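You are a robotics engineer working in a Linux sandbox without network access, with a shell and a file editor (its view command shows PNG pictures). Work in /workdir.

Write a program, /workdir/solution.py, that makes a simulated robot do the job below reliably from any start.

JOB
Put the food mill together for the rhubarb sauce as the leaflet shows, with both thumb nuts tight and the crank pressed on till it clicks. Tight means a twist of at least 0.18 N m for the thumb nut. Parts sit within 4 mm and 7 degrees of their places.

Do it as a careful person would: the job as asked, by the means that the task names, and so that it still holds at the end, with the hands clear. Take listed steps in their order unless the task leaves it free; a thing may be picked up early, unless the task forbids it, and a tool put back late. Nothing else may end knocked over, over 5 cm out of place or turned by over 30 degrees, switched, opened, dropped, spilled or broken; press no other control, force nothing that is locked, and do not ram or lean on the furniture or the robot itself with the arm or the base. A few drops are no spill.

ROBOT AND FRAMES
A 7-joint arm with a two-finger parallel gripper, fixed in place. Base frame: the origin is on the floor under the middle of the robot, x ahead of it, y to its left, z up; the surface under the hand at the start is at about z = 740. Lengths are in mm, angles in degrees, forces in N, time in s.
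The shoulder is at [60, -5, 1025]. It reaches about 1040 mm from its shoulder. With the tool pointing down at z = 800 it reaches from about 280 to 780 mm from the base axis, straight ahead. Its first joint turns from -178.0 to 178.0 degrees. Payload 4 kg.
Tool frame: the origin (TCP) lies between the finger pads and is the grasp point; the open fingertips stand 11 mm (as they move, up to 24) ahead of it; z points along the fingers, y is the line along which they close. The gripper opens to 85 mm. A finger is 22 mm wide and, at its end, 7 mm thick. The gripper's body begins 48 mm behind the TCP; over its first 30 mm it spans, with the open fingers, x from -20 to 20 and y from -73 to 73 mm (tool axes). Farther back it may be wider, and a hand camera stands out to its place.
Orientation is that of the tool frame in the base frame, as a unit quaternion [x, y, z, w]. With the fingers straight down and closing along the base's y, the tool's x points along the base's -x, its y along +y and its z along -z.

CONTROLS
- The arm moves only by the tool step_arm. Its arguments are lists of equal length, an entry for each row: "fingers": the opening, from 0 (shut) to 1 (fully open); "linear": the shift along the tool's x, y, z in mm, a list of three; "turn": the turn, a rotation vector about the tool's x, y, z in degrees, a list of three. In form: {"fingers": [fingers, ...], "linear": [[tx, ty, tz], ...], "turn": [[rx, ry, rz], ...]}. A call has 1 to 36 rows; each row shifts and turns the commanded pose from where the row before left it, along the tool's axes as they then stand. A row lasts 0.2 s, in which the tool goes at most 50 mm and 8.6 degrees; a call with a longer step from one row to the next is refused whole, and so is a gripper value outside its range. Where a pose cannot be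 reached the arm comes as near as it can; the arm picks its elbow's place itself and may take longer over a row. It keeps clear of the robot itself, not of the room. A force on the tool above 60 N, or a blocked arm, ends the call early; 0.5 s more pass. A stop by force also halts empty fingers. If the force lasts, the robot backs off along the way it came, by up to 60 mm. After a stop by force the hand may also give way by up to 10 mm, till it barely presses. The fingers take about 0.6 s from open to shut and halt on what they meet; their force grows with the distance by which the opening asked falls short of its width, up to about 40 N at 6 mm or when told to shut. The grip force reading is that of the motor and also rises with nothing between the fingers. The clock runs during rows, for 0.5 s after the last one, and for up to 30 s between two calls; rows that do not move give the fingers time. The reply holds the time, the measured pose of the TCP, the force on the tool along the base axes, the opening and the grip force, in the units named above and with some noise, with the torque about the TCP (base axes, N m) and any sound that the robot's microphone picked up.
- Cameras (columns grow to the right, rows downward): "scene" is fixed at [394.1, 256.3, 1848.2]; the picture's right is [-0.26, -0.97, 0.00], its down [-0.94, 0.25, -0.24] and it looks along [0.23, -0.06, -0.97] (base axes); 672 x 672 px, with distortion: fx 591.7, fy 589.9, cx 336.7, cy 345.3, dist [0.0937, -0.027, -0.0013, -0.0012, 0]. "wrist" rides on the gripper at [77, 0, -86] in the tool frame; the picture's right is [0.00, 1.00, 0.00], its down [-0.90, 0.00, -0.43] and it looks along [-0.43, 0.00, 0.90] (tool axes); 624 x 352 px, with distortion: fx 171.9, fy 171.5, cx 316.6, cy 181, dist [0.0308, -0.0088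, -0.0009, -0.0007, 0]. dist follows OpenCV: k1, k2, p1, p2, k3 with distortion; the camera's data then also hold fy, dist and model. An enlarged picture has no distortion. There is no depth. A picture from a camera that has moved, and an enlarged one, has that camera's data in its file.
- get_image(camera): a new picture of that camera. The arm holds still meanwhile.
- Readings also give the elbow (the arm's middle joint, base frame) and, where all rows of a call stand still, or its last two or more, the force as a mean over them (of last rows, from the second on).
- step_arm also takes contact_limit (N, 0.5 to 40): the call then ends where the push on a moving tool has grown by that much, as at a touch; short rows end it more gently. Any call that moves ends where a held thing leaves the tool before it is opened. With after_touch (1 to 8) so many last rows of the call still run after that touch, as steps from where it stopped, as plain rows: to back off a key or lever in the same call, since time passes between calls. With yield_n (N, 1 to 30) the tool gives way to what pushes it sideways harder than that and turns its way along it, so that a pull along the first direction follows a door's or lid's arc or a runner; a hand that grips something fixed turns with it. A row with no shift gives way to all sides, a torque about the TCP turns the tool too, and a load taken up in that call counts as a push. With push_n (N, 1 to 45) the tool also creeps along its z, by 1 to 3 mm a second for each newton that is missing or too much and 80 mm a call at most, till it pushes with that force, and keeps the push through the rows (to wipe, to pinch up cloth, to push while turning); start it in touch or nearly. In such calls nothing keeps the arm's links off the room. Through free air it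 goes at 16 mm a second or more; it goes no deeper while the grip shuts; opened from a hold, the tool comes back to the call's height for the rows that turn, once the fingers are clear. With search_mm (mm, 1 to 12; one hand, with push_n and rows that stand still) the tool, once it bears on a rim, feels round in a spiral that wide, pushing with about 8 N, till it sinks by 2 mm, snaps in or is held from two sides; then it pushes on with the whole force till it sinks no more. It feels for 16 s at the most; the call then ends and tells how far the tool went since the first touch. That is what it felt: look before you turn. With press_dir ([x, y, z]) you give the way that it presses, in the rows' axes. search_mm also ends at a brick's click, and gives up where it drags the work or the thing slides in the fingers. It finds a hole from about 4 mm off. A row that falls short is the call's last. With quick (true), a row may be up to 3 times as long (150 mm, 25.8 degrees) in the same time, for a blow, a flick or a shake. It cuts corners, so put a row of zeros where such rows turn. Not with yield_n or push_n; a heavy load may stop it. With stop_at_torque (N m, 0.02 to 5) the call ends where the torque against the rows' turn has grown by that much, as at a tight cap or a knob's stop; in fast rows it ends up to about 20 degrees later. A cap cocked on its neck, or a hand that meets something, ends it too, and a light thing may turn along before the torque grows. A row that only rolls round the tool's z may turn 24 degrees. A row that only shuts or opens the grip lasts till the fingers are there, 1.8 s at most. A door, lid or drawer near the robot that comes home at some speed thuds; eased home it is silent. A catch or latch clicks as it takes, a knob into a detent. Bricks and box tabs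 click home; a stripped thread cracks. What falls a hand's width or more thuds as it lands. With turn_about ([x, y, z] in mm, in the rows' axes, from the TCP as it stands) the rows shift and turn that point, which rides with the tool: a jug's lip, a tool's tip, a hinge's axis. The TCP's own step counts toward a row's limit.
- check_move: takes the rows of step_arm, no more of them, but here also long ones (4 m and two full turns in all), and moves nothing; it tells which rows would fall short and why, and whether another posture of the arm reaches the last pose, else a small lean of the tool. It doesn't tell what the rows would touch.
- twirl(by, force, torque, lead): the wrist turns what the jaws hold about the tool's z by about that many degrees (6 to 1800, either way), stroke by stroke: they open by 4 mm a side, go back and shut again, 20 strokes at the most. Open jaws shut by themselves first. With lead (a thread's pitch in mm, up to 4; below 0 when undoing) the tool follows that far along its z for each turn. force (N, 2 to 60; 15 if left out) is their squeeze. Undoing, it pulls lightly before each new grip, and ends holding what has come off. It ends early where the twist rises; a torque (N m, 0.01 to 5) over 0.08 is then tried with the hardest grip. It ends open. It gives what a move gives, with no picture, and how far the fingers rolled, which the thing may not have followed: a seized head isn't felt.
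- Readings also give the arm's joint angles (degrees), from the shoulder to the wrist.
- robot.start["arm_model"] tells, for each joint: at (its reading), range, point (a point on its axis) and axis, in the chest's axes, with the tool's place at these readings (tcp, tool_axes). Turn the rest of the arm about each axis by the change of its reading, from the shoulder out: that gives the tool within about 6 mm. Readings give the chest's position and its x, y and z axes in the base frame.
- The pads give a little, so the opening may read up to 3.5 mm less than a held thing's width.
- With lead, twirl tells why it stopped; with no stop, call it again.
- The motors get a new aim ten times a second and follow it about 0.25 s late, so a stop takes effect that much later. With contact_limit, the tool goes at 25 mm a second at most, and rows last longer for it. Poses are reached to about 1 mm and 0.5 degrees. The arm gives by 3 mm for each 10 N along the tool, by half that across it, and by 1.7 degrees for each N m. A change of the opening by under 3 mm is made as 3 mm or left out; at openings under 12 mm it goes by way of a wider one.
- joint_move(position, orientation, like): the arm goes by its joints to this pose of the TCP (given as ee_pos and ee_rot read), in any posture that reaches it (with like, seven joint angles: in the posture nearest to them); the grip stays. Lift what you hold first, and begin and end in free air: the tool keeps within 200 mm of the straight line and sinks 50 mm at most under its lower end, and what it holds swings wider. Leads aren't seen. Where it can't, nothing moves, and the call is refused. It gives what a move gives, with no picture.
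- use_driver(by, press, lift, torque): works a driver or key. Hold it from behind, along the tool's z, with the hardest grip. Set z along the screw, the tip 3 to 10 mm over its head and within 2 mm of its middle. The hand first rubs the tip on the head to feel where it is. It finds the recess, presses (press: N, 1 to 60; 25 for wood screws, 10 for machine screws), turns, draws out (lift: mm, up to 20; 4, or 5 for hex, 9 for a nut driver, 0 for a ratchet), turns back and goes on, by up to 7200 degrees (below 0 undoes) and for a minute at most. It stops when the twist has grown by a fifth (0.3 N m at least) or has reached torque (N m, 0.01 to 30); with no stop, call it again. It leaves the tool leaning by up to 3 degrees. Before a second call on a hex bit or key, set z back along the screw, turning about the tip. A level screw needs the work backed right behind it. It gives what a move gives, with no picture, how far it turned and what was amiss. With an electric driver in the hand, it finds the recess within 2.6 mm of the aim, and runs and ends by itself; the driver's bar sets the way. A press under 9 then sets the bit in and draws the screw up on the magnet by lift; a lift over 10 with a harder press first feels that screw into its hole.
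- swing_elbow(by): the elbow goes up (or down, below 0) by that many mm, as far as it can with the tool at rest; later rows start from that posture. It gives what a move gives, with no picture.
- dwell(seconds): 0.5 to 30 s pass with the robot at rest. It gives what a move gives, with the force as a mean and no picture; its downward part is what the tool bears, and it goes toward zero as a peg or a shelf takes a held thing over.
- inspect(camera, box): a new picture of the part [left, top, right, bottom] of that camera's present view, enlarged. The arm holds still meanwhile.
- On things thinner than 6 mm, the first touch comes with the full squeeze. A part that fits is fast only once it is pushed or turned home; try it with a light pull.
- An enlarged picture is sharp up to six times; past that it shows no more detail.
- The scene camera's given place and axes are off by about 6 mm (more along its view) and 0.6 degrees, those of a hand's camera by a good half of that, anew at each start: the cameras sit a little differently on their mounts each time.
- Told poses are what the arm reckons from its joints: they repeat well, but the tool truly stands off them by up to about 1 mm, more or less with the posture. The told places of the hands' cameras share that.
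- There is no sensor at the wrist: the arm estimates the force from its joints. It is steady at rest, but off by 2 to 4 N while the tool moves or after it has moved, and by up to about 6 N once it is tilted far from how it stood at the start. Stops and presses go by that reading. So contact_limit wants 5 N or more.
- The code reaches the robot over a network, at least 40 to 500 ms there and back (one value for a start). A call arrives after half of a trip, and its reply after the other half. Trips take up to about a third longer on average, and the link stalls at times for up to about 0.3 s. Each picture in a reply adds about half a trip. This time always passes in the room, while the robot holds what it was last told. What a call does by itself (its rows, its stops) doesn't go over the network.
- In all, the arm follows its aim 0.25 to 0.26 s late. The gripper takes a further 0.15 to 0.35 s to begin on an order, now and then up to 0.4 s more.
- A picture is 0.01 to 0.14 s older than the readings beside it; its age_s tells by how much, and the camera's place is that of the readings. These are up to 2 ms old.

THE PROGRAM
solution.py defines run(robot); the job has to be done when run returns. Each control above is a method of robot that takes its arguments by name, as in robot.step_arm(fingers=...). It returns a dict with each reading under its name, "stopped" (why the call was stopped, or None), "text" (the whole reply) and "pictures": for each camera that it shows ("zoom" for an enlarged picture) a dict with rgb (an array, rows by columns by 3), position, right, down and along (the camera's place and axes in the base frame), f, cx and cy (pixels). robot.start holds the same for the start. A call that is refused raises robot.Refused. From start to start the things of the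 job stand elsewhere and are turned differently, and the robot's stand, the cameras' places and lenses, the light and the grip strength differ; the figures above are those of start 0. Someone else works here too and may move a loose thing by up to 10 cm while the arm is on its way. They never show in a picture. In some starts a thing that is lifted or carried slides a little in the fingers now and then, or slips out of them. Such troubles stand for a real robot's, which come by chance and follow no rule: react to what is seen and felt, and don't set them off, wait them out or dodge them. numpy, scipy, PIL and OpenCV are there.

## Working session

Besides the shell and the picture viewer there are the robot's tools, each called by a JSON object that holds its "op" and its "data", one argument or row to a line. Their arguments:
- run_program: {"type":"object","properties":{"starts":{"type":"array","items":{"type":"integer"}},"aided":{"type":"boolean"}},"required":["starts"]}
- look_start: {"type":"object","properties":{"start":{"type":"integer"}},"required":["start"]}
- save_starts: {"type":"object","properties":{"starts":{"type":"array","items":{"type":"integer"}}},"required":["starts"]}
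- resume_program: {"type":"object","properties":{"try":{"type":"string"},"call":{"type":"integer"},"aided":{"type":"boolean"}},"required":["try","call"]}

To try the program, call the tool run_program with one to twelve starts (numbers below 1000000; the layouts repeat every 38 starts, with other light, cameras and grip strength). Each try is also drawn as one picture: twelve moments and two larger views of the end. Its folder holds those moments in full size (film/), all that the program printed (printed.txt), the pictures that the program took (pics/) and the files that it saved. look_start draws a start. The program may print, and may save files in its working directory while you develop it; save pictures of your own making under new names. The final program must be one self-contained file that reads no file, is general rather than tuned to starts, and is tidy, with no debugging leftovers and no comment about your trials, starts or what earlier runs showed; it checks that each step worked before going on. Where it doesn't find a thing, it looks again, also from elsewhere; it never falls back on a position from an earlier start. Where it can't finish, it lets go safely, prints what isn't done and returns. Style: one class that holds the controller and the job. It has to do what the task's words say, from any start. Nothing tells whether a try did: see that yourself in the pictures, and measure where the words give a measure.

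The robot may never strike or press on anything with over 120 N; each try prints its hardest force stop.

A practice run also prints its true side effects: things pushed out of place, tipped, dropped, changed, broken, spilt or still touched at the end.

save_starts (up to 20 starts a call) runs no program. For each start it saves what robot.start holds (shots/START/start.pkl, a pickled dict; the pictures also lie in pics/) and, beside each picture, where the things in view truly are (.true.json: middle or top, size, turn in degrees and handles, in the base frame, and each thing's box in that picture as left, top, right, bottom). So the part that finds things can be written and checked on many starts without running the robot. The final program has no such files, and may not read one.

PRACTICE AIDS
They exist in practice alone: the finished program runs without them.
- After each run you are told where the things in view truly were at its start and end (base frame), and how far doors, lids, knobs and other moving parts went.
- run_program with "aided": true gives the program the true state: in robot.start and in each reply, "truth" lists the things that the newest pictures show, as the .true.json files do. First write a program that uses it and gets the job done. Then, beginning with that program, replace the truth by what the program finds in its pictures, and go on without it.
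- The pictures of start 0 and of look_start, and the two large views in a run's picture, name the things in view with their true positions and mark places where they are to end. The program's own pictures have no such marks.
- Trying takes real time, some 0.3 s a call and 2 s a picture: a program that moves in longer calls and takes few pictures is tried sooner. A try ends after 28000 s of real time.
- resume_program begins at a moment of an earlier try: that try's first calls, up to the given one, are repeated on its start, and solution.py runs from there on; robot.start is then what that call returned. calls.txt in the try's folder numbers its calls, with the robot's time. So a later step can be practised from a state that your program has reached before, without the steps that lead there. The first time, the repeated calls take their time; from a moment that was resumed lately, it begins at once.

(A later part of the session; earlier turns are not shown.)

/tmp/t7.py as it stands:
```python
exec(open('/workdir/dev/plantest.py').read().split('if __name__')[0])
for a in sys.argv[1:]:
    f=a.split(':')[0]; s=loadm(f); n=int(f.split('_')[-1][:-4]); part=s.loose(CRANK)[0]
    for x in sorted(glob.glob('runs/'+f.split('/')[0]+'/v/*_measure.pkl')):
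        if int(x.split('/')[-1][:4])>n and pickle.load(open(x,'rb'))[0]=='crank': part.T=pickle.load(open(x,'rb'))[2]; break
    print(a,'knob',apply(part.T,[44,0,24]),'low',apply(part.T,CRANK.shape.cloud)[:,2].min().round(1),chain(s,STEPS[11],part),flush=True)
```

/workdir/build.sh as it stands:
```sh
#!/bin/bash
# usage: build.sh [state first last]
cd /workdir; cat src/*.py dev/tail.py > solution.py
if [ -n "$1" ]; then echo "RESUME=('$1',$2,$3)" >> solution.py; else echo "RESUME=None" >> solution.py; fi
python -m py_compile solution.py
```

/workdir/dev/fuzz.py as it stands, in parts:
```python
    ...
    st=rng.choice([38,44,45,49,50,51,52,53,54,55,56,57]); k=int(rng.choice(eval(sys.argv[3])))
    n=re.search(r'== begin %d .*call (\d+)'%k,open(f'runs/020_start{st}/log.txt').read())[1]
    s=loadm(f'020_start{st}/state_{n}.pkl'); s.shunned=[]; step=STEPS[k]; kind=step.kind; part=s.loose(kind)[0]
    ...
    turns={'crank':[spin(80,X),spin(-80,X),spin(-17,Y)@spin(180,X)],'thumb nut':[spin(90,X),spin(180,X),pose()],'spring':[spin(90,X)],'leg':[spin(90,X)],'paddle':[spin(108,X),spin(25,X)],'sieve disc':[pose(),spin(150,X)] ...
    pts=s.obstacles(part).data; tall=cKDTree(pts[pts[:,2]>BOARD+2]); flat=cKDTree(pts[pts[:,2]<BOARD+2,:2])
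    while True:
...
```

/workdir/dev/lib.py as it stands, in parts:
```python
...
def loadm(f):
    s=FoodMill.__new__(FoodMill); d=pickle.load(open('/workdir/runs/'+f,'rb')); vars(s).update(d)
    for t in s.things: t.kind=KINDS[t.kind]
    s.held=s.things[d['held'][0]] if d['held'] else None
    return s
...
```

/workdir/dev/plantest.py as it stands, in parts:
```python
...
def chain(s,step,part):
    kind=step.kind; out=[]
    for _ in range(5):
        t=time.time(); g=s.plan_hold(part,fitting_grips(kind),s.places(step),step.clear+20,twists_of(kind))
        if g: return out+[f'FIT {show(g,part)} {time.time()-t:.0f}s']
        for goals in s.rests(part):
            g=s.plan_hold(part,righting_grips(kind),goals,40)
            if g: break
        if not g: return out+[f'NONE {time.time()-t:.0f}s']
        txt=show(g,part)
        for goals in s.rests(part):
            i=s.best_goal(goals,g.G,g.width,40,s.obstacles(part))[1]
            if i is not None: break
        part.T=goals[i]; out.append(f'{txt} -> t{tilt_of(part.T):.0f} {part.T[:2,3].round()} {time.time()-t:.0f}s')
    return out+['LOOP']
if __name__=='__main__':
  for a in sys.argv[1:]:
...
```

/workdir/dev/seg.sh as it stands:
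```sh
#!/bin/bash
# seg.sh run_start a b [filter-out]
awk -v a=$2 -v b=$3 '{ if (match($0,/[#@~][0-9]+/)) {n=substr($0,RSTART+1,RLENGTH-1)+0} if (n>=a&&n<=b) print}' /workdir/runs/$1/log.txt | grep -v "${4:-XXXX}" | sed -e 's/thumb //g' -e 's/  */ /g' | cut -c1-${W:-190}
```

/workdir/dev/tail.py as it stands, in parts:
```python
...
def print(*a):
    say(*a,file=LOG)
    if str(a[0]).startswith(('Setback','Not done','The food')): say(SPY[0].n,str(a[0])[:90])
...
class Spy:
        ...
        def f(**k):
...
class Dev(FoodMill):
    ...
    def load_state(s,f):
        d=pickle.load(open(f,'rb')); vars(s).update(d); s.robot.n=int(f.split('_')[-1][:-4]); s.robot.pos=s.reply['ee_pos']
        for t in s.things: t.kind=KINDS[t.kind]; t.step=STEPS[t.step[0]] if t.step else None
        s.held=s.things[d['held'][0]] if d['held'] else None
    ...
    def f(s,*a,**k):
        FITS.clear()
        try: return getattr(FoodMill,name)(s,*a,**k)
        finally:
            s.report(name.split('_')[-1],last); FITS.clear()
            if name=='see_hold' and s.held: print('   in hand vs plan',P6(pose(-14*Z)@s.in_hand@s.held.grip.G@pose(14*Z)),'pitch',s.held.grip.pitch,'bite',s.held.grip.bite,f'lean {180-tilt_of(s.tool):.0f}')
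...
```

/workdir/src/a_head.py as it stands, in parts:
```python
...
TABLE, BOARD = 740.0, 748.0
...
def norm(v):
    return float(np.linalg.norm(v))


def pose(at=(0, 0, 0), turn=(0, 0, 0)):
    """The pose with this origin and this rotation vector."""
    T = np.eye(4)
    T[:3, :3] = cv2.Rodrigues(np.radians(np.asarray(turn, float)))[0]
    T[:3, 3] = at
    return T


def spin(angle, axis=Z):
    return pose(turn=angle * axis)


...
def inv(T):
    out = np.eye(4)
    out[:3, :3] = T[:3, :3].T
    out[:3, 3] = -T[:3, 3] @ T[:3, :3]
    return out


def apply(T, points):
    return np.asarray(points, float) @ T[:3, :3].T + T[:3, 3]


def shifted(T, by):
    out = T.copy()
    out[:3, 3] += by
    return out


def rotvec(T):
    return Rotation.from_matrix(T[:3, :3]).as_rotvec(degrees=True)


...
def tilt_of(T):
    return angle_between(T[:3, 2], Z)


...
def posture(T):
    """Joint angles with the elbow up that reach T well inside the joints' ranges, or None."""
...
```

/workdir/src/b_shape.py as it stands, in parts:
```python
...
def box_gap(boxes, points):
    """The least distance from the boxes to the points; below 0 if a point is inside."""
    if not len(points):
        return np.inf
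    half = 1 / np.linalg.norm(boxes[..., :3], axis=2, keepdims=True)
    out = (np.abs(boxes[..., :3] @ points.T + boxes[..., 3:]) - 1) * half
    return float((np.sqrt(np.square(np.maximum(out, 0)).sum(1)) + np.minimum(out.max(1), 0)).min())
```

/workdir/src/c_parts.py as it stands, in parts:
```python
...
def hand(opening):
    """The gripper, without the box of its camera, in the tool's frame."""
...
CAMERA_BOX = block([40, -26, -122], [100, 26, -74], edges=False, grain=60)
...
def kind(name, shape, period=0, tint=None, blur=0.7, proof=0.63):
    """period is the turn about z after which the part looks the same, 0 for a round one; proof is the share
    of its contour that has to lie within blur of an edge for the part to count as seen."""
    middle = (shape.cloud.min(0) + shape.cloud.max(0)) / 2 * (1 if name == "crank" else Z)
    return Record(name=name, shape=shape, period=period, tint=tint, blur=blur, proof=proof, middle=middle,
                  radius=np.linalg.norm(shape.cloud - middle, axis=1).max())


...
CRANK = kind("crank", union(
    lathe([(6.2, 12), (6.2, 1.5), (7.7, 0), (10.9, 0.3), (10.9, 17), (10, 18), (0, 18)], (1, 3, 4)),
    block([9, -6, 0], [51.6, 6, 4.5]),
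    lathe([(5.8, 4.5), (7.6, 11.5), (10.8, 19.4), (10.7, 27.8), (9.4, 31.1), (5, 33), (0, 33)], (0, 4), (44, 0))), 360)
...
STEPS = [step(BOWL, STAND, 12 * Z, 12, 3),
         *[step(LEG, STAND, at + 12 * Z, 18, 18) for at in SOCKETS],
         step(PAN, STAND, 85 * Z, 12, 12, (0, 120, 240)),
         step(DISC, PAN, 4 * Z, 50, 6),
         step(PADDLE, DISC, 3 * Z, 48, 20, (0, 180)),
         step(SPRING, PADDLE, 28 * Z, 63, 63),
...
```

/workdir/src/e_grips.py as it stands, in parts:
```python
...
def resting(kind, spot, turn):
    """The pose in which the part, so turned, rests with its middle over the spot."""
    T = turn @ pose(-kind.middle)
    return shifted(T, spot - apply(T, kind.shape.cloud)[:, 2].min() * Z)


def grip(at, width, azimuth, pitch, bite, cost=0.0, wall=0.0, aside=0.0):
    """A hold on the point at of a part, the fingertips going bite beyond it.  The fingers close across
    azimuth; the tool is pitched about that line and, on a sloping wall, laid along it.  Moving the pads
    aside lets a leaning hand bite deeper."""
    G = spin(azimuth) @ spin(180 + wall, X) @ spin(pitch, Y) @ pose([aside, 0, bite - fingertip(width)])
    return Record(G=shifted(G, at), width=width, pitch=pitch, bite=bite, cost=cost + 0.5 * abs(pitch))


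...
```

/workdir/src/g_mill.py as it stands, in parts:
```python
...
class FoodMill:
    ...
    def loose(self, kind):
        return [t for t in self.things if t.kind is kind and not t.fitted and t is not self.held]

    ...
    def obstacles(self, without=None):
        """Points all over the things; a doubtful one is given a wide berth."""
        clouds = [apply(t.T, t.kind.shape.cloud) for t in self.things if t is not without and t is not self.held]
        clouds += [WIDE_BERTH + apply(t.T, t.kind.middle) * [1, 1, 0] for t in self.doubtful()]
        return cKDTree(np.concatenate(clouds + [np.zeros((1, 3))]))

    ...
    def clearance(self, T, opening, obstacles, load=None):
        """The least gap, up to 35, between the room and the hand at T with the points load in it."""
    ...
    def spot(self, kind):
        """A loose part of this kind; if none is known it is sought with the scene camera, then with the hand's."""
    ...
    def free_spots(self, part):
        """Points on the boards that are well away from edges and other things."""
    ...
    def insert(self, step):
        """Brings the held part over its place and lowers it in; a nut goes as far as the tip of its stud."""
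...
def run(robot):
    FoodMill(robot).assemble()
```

```bash
sleep 60; cat /tmp/f1.txt /tmp/f2.txt | sed -e 's/020_start//; s/state_//; s/pitch /p/g; s/bite /b/g; s/lean /l/g; s/  */ /g' | cut -c1-230
```

```text
1/0 51/741.pkl crank [ 648. -121. 761.] rv [ 79. -13. -15.] wall -424 ['p-45 b9 c4 l35 -> t0 [ 581. -124.] 5s', 'FIT p0 b7 c0 l0 0s']
1/1 49/276.pkl sieve disc [ 447. -127. 760.] rv [ -0. -0. -162.] wall -369 ['FIT p0 b9 c0 l0 0s']
1/2 44/116.pkl leg [547. 378. 755.] rv [ 17. 118. 118.] wall -470 ['p-75 b2 c6 l15 -> t0 [447. 398.] 3s', 'FIT p0 b12 c0 l0 0s']
1/3 57/121.pkl leg [506. 410. 755.] rv [67. 73. 73.] wall -371 ['p55 b-1 c12 l35 -> t0 [500. 480.] 1s', 'FIT p0 b12 c0 l0 0s']
1/4 38/324.pkl paddle [463. -36. 786.] rv [18. 22. 98.] wall -419 ['FIT p10 b12 c0 l18 1s']
1/5 54/120.pkl leg [380. 304. 747.] rv [86. 33. 33.] wall -421 ['p55 b-1 c12 l35 -> t0 [713. 368.] 1s', 'FIT p10 b12 c0 l10 0s']
1/6 51/741.pkl crank [ 495. -284. 753.] rv [-78. 21. -25.] wall -424 ['p40 b7 c4 l40 -> t0 [469. 437.] 6s', 'FIT p0 b7 c0 l0 0s']
1/7 38/324.pkl paddle [545. 49. 786.] rv [25. 1. 3.] wall -419 ['FIT p10 b12 c0 l18 1s']
1/8 56/798.pkl crank [ 545. -339. 753.] rv [ 80. -9. -11.] wall -471 ['p75 b7 c8 l11 -> t0 [439. 356.] 16s', 'FIT p0 b7 c0 l0 0s']
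1/9 56/111.pkl leg [526. 270. 755.] rv [ 54. -89. -89.] wall -471 ['p55 b-1 c12 l35 -> t0 [610. 278.] 2s', 'FIT p0 b12 c0 l0 0s']
1/10 51/278.pkl sieve disc [624. -96. 760.] rv [ 0. 0. 59.] wall -424 ['FIT p0 b9 c0 l0 0s']
1/11 50/321.pkl paddle [460. 154. 767.] rv [ 42. 124. 90.] wall -358 ['p65 b4 c6 l52 -> t0 [562. 515.] 2s', 'FIT p5 b12 c0 l5 0s']
1/12 52/120.pkl leg [503. 338. 747.] rv [50. 93. 93.] wall -324 ['p55 b-1 c12 l35 -> t0 [426. 530.] 1s', 'FIT p0 b12 c0 l0 0s']
1/13 57/795.pkl crank [ 678. -343. 753.] rv [ 40. 88. 105.] wall -371 ['p60 b7 c8 l22 -> t0 [497. 458.] 6s', 'FIT p0 b7 c0 l0 0s']
1/14 51/741.pkl crank [ 576. -205. 761.] rv [-56. -70. 83.] wall -424 ['p30 b9 c4 l50 -> t0 [ 592. -185.] 3s', 'FIT p0 b7 c0 l0 0s']
1/15 45/532.pkl spring [ 519. -188. 757.] rv [90. -8. -8.] wall -423 ['p50 b0 c12 l40 -> t0 [508. 448.] 1s', 'FIT p0 b8 c0 l0 0s']
1/16 56/312.pkl paddle [385. 20. 786.] rv [24. 10. 47.] wall -471 ['FIT p5 b12 c0 l20 0s']
1/17 52/357.pkl spring [530. -7. 757.] rv [ 10. -122. -122.] wall -324 ['p50 b0 c12 l40 -> t0 [426. 530.] 3s', 'FIT p0 b8 c0 l0 0s']
1/18 55/348.pkl sieve disc [611. -0. 760.] rv [ 0. 0. -57.] wall -396 ['FIT p0 b9 c0 l0 0s']
1/19 53/442.pkl thumb nut [ 378. -339. 748.] rv [ 103. -148. -0.] wall -409 ['p-125 b0 c20 l55 -> t90 [ 555. -153.] 3s', 'p50 b3 c6 l40 -> t0 [574. -29.] 5s', 'FIT p0 b6 c0 l0 0s']
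2/0 56/354.pkl spring [ 445. -233. 757.] rv [87. 26. 26.] wall -471 ['p60 b0 c12 l30 -> t0 [535. 378.] 4s', 'FIT p0 b8 c0 l0 0s']
2/1 50/494.pkl thumb nut [418. -63. 756.] rv [177. 31. 0.] wall -358 ['p-125 b0 c20 l55 -> t90 [598. 15.] 6s', 'FIT p40 b4 c6 l50 2s']
2/2 49/117.pkl leg [455. 304. 747.] rv [ 37. 105. 105.] wall -369 ['p65 b-1 c12 l25 -> t0 [407. 509.] 2s', 'FIT p0 b12 c0 l0 0s']
2/3 53/114.pkl leg [513. 421. 755.] rv [ 88. -21. -21.] wall -409 ['p-70 b-1 c12 l22 -> t0 [462. 446.] 2s', 'FIT p0 b12 c0 l0 0s']
2/4 45/120.pkl leg [560. 385. 755.] rv [86. 29. 29.] wall -423 ['p50 b-1 c12 l40 -> t0 [702. 336.] 2s', 'FIT p5 b12 c0 l5 1s']
2/5 51/741.pkl crank [ 523. -322. 753.] rv [ 74. -38. -45.] wall -424 ['p65 b5 c20 l24 -> t0 [ 561. -190.] 14s', 'FIT p0 b7 c0 l0 0s']
2/6 53/442.pkl thumb nut [ 512. -285. 748.] rv [ -0. -0. -139.] wall -409 ['FIT p0 b6 c0 l0 0s']
2/7 38/768.pkl crank [ 531. -336. 751.] rv [ -80. -144. -12.] wall -419 ['p-160 b7 c4 l3 -> t163 [ 651. -222.] 53s', 'p-160 b7 c4 l3 -> t163 [ 676. -221.] 97s', 'p-160 b7 c4 l3 -> t163 [ 676. -221.] 137s', 'p-160 b7 c4 l3 -> t163 
2/8 52/120.pkl leg [455. 492. 755.] rv [ 87. -25. -25.] wall -324 ['p-75 b-1 c12 l15 -> t0 [426. 530.] 1s', 'FIT p0 b12 c0 l0 0s']
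```

```bash
cd /workdir && cat > /tmp/e7.py <<'EOF'
import sys; sys.path.insert(0,'/workdir/dev'); from ed import Ed
with Ed('src/g_mill.py') as e:
    e('''        sides = ([spin(-90) @ spin(80, X), spin(90) @ spin(-80, X)] if kind is CRANK else
                 [spin(-90, Y) @ spin(roll) for roll in (90, 270)] if kind.radius < 45 else [])
''','')
    e("for yaw in (-15, -45, 15, -75) for side in sides]","for yaw in (-15, -45, 15, -75) for side in side_turns(kind)]")
with Ed('src/e_grips.py') as e:
    e('''def like_poses(''','''def side_turns(kind):
    """Turns that lay a part on its side with its top toward -x, or so near to that that it topples there."""
    if kind is CRANK:
        return [spin(-90 * s) @ spin(pitch, Y) @ spin(s * roll, X)
                for pitch, roll in ((0, 80), (-15, 140)) for s in (1, -1)]
    return [spin(-90, Y) @ spin(roll) for roll in (90, 270)] if kind.radius < 45 else []


def like_poses(''')
EOF
python /tmp/e7.py; cat > /tmp/t8.py <<'EOF'
exec(open('/workdir/dev/plantest.py').read().split('if __name__')[0])
import cProfile,pstats
s=loadm('020_start38/state_768.pkl'); part=s.loose(CRANK)[0]; part.T=resting(CRANK,np.array([531,-336,740.]),pose(turn=[-80,-144,-12]))
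cProfile.run('print(chain(s,STEPS[11],part))','/tmp/prof'); pstats.Stats('/tmp/prof').sort_stats('cumtime').print_stats(14)
EOF
timeout 570 python /tmp/t8.py | cut -c1-260
```

```text
(no output)
```

```bash
cd /workdir && cat > /tmp/t8.py <<'EOF'
exec(open('/workdir/dev/plantest.py').read().split('if __name__')[0])
import collections
s=loadm('020_start38/state_768.pkl'); part=s.loose(CRANK)[0]; part.T=resting(CRANK,np.array([531,-336,740.]),pose(turn=[-80,-144,-12]))
ob=s.obstacles(part); print(len(ob.data),apply(part.T,[[44,0,24],[0,0,9]]))
T=pose([500,0,800])@spin(180,Y)
t=time.time(); [s.clearance(T,30,ob) for _ in range(200)]; print('clear',(time.time()-t)*5)
t=time.time(); [posture(T) for _ in range(200)]; print('post',(time.time()-t)*5)
t=time.time(); [box_gap(hand(28).boxes,CRANK.shape.cloud) for _ in range(200)]; print('self',(time.time()-t)*5)
for name,at in (('knob24',[44,0,24]),('knob21',[44,0,21]),('hub7',[0,0,7])):
  best=collections.defaultdict(list)
  for a in range(0,360,10):
    for pitch in range(-180,180,5):
      for bite in (7,5,3):
        for aside in (0,-4,4):
          g=grip(at,21.5,a,pitch,bite,aside=aside); T=part.T@g.G
          if apply(T,hand(34).cloud)[:,2].min()<741.2 or apply(T,CAMERA_BOX.cloud)[:,2].min()<741.2 or box_gap(hand(28).boxes,apply(inv(g.G),CRANK.shape.cloud))<1.2: continue
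          z=g.G[:3,2]; best[bite].append((round(abs(np.degrees(np.arctan2(z[1],z[2])))),a,pitch,aside))
  print(name,{b:max(v) for b,v in best.items()})
print(s.free_spots(part))
EOF
timeout 570 python /tmp/t8.py | cut -c1-260
```

```text
37815 [[ 518.7  -316.23  750.07]
 [ 543.24 -355.68  751.55]]
clear 3.1970322132110596
post 0.42182207107543945
self 0.22637724876403809
knob24 {7: (6, 350, -150, 4), 5: (14, 350, -125, 4), 3: (45, 350, -100, 4)}
knob21 {7: (63, 340, -100, 4), 5: (71, 330, -100, 4), 3: (71, 330, -100, 4)}
hub7 {7: (22, 200, -130, 4), 5: (22, 200, -130, 4), 3: (31, 210, -130, 4)}
[array([ 637.39, -199.72,  748.  ]), array([661.41, -99.48, 748.  ]), array([550.71, 467.15, 748.  ])]
```

```bash
cd /workdir && cat > /tmp/e8.py <<'EOF'
import sys; sys.path.insert(0,'/workdir/dev'); from ed import Ed
with Ed('src/g_mill.py') as e:
    e('''        return cKDTree(np.concatenate(clouds + [np.zeros((1, 3))]))
''','''        points = np.concatenate(clouds + [np.zeros((1, 3))])
        return Record(points=np.asfortranarray(points, np.float32), tree=cKDTree(points))
''')
    e('''        points = apply(inv(T), obstacles.data)
        points = points[(np.abs(points - [20, 0, -130]) < [115, 110, 190]).all(1)]
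        gap = min(35, *corners.min(0)[1:] - [self.wall, TABLE], box_gap(np.r_[gripper.boxes, CAMERA_BOX.boxes], points))
''','''        A = inv(T).astype(np.float32)
        x, y, z = points = A[:3, :3] @ obstacles.points.T + A[:3, 3:]
        near = points[:, (np.abs(x - 20) < 115) & (np.abs(y) < 110) & (np.abs(z + 130) < 190)].T
        gap = min(35, *corners.min(0)[1:] - [self.wall, TABLE], box_gap(np.r_[gripper.boxes, CAMERA_BOX.boxes], near))
''')
    e("obstacles.query(points, distance_upper_bound=35)[0].min())","*obstacles.tree.query(points, distance_upper_bound=35)[0])")
    e("points = self.obstacles(part).data","points = self.obstacles(part).points")
with Ed('src/b_shape.py') as e:
    e('''    half = 1 / np.linalg.norm(boxes[..., :3], axis=2, keepdims=True)
''','''    boxes = boxes.astype(points.dtype)
    half = 1 / np.linalg.norm(boxes[..., :3], axis=2, keepdims=True)
''')
with Ed('src/e_grips.py') as e:
    e('''    """Turns that lay a part on its side with its top toward -x, or so near to that that it topples there."""
    if kind is CRANK:
        return [spin(-90 * s) @ spin(pitch, Y) @ spin(s * roll, X)
                for pitch, roll in ((0, 80), (-15, 140)) for s in (1, -1)]
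''','''    """Turns that lay a part on its side with its top toward -x.  An upside-down crank is only tipped
    that way, with room for a finger under it, and rolls the rest."""
    if kind is CRANK:
        return [pose(room * Z, -90 * s * Z) @ spin(s * roll, X)
                for room, roll in ((0, 80), (13, 130)) for s in (1, -1)]
''')
    e('''    """The pose in which the part, so turned, rests with its middle over the spot."""
    T = turn @ pose(-kind.middle)
    return shifted(T, spot - apply(T, kind.shape.cloud)[:, 2].min() * Z)''','''    """The pose in which the part, so turned, has its middle over the spot and its foot at the turn's height."""
    T = turn @ pose(-kind.middle)
    return shifted(T, spot + (turn[2, 3] - apply(T, kind.shape.cloud)[:, 2].min()) * Z)''')
EOF
python /tmp/e8.py; sed -i 's/s.obstacles(part).data/s.obstacles(part).points/' dev/fuzz.py; cat > /tmp/t8.py <<'EOF'
exec(open('/workdir/dev/plantest.py').read().split('if __name__')[0])
s=loadm('020_start38/state_768.pkl'); part=s.loose(CRANK)[0]; part.T=resting(CRANK,np.array([531,-336,740.]),pose(turn=[-80,-144,-12]))
ob=s.obstacles(part); T=pose([600,-100,800])@spin(180,Y)
t=time.time(); [s.clearance(T,30,ob) for _ in range(200)]; print('clear',(time.time()-t)*5,flush=True)
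print(chain(s,STEPS[11],part))
EOF
(timeout 400 python /tmp/t8.py | cut -c1-360) & timeout 400 python /tmp/t7.py 020_start56/state_913.pkl:11; wait
```

```text
020_start56/state_913.pkl:11 knob [ 673.55 -435.84  749.28] low 739.2 ['pitch 130 bite 3 c40 lean 34 -> t130 [ 519. -269.] 15s', 'pitch 105 bite 9 c0 lean 25 -> t130 [ 519. -234.] 70s', 'pitch 105 bite 9 c0 lean 25 -> t130 [ 519. -234.] 52s', 'pitch 105 bite 9 c0 lean 25 -> t130 [ 519. -234.] 43s', 'pitch 105 bite 9 c0 lean 25 -> t130 [ 519. -234.] 48s', 'LOOP']
clear 3.2411348819732666
['pitch 135 bite 3 c40 lean 31 -> t130 [ 658. -214.] 30s', 'pitch -105 bite 9 c0 lean 25 -> t130 [ 688. -201.] 56s', 'pitch -105 bite 9 c0 lean 25 -> t130 [ 688. -201.] 54s', 'pitch -105 bite 9 c0 lean 25 -> t130 [ 688. -201.] 48s', 'pitch -105 bite 9 c0 lean 25 -> t130 [ 688. -201.] 55s', 'LOOP']
```

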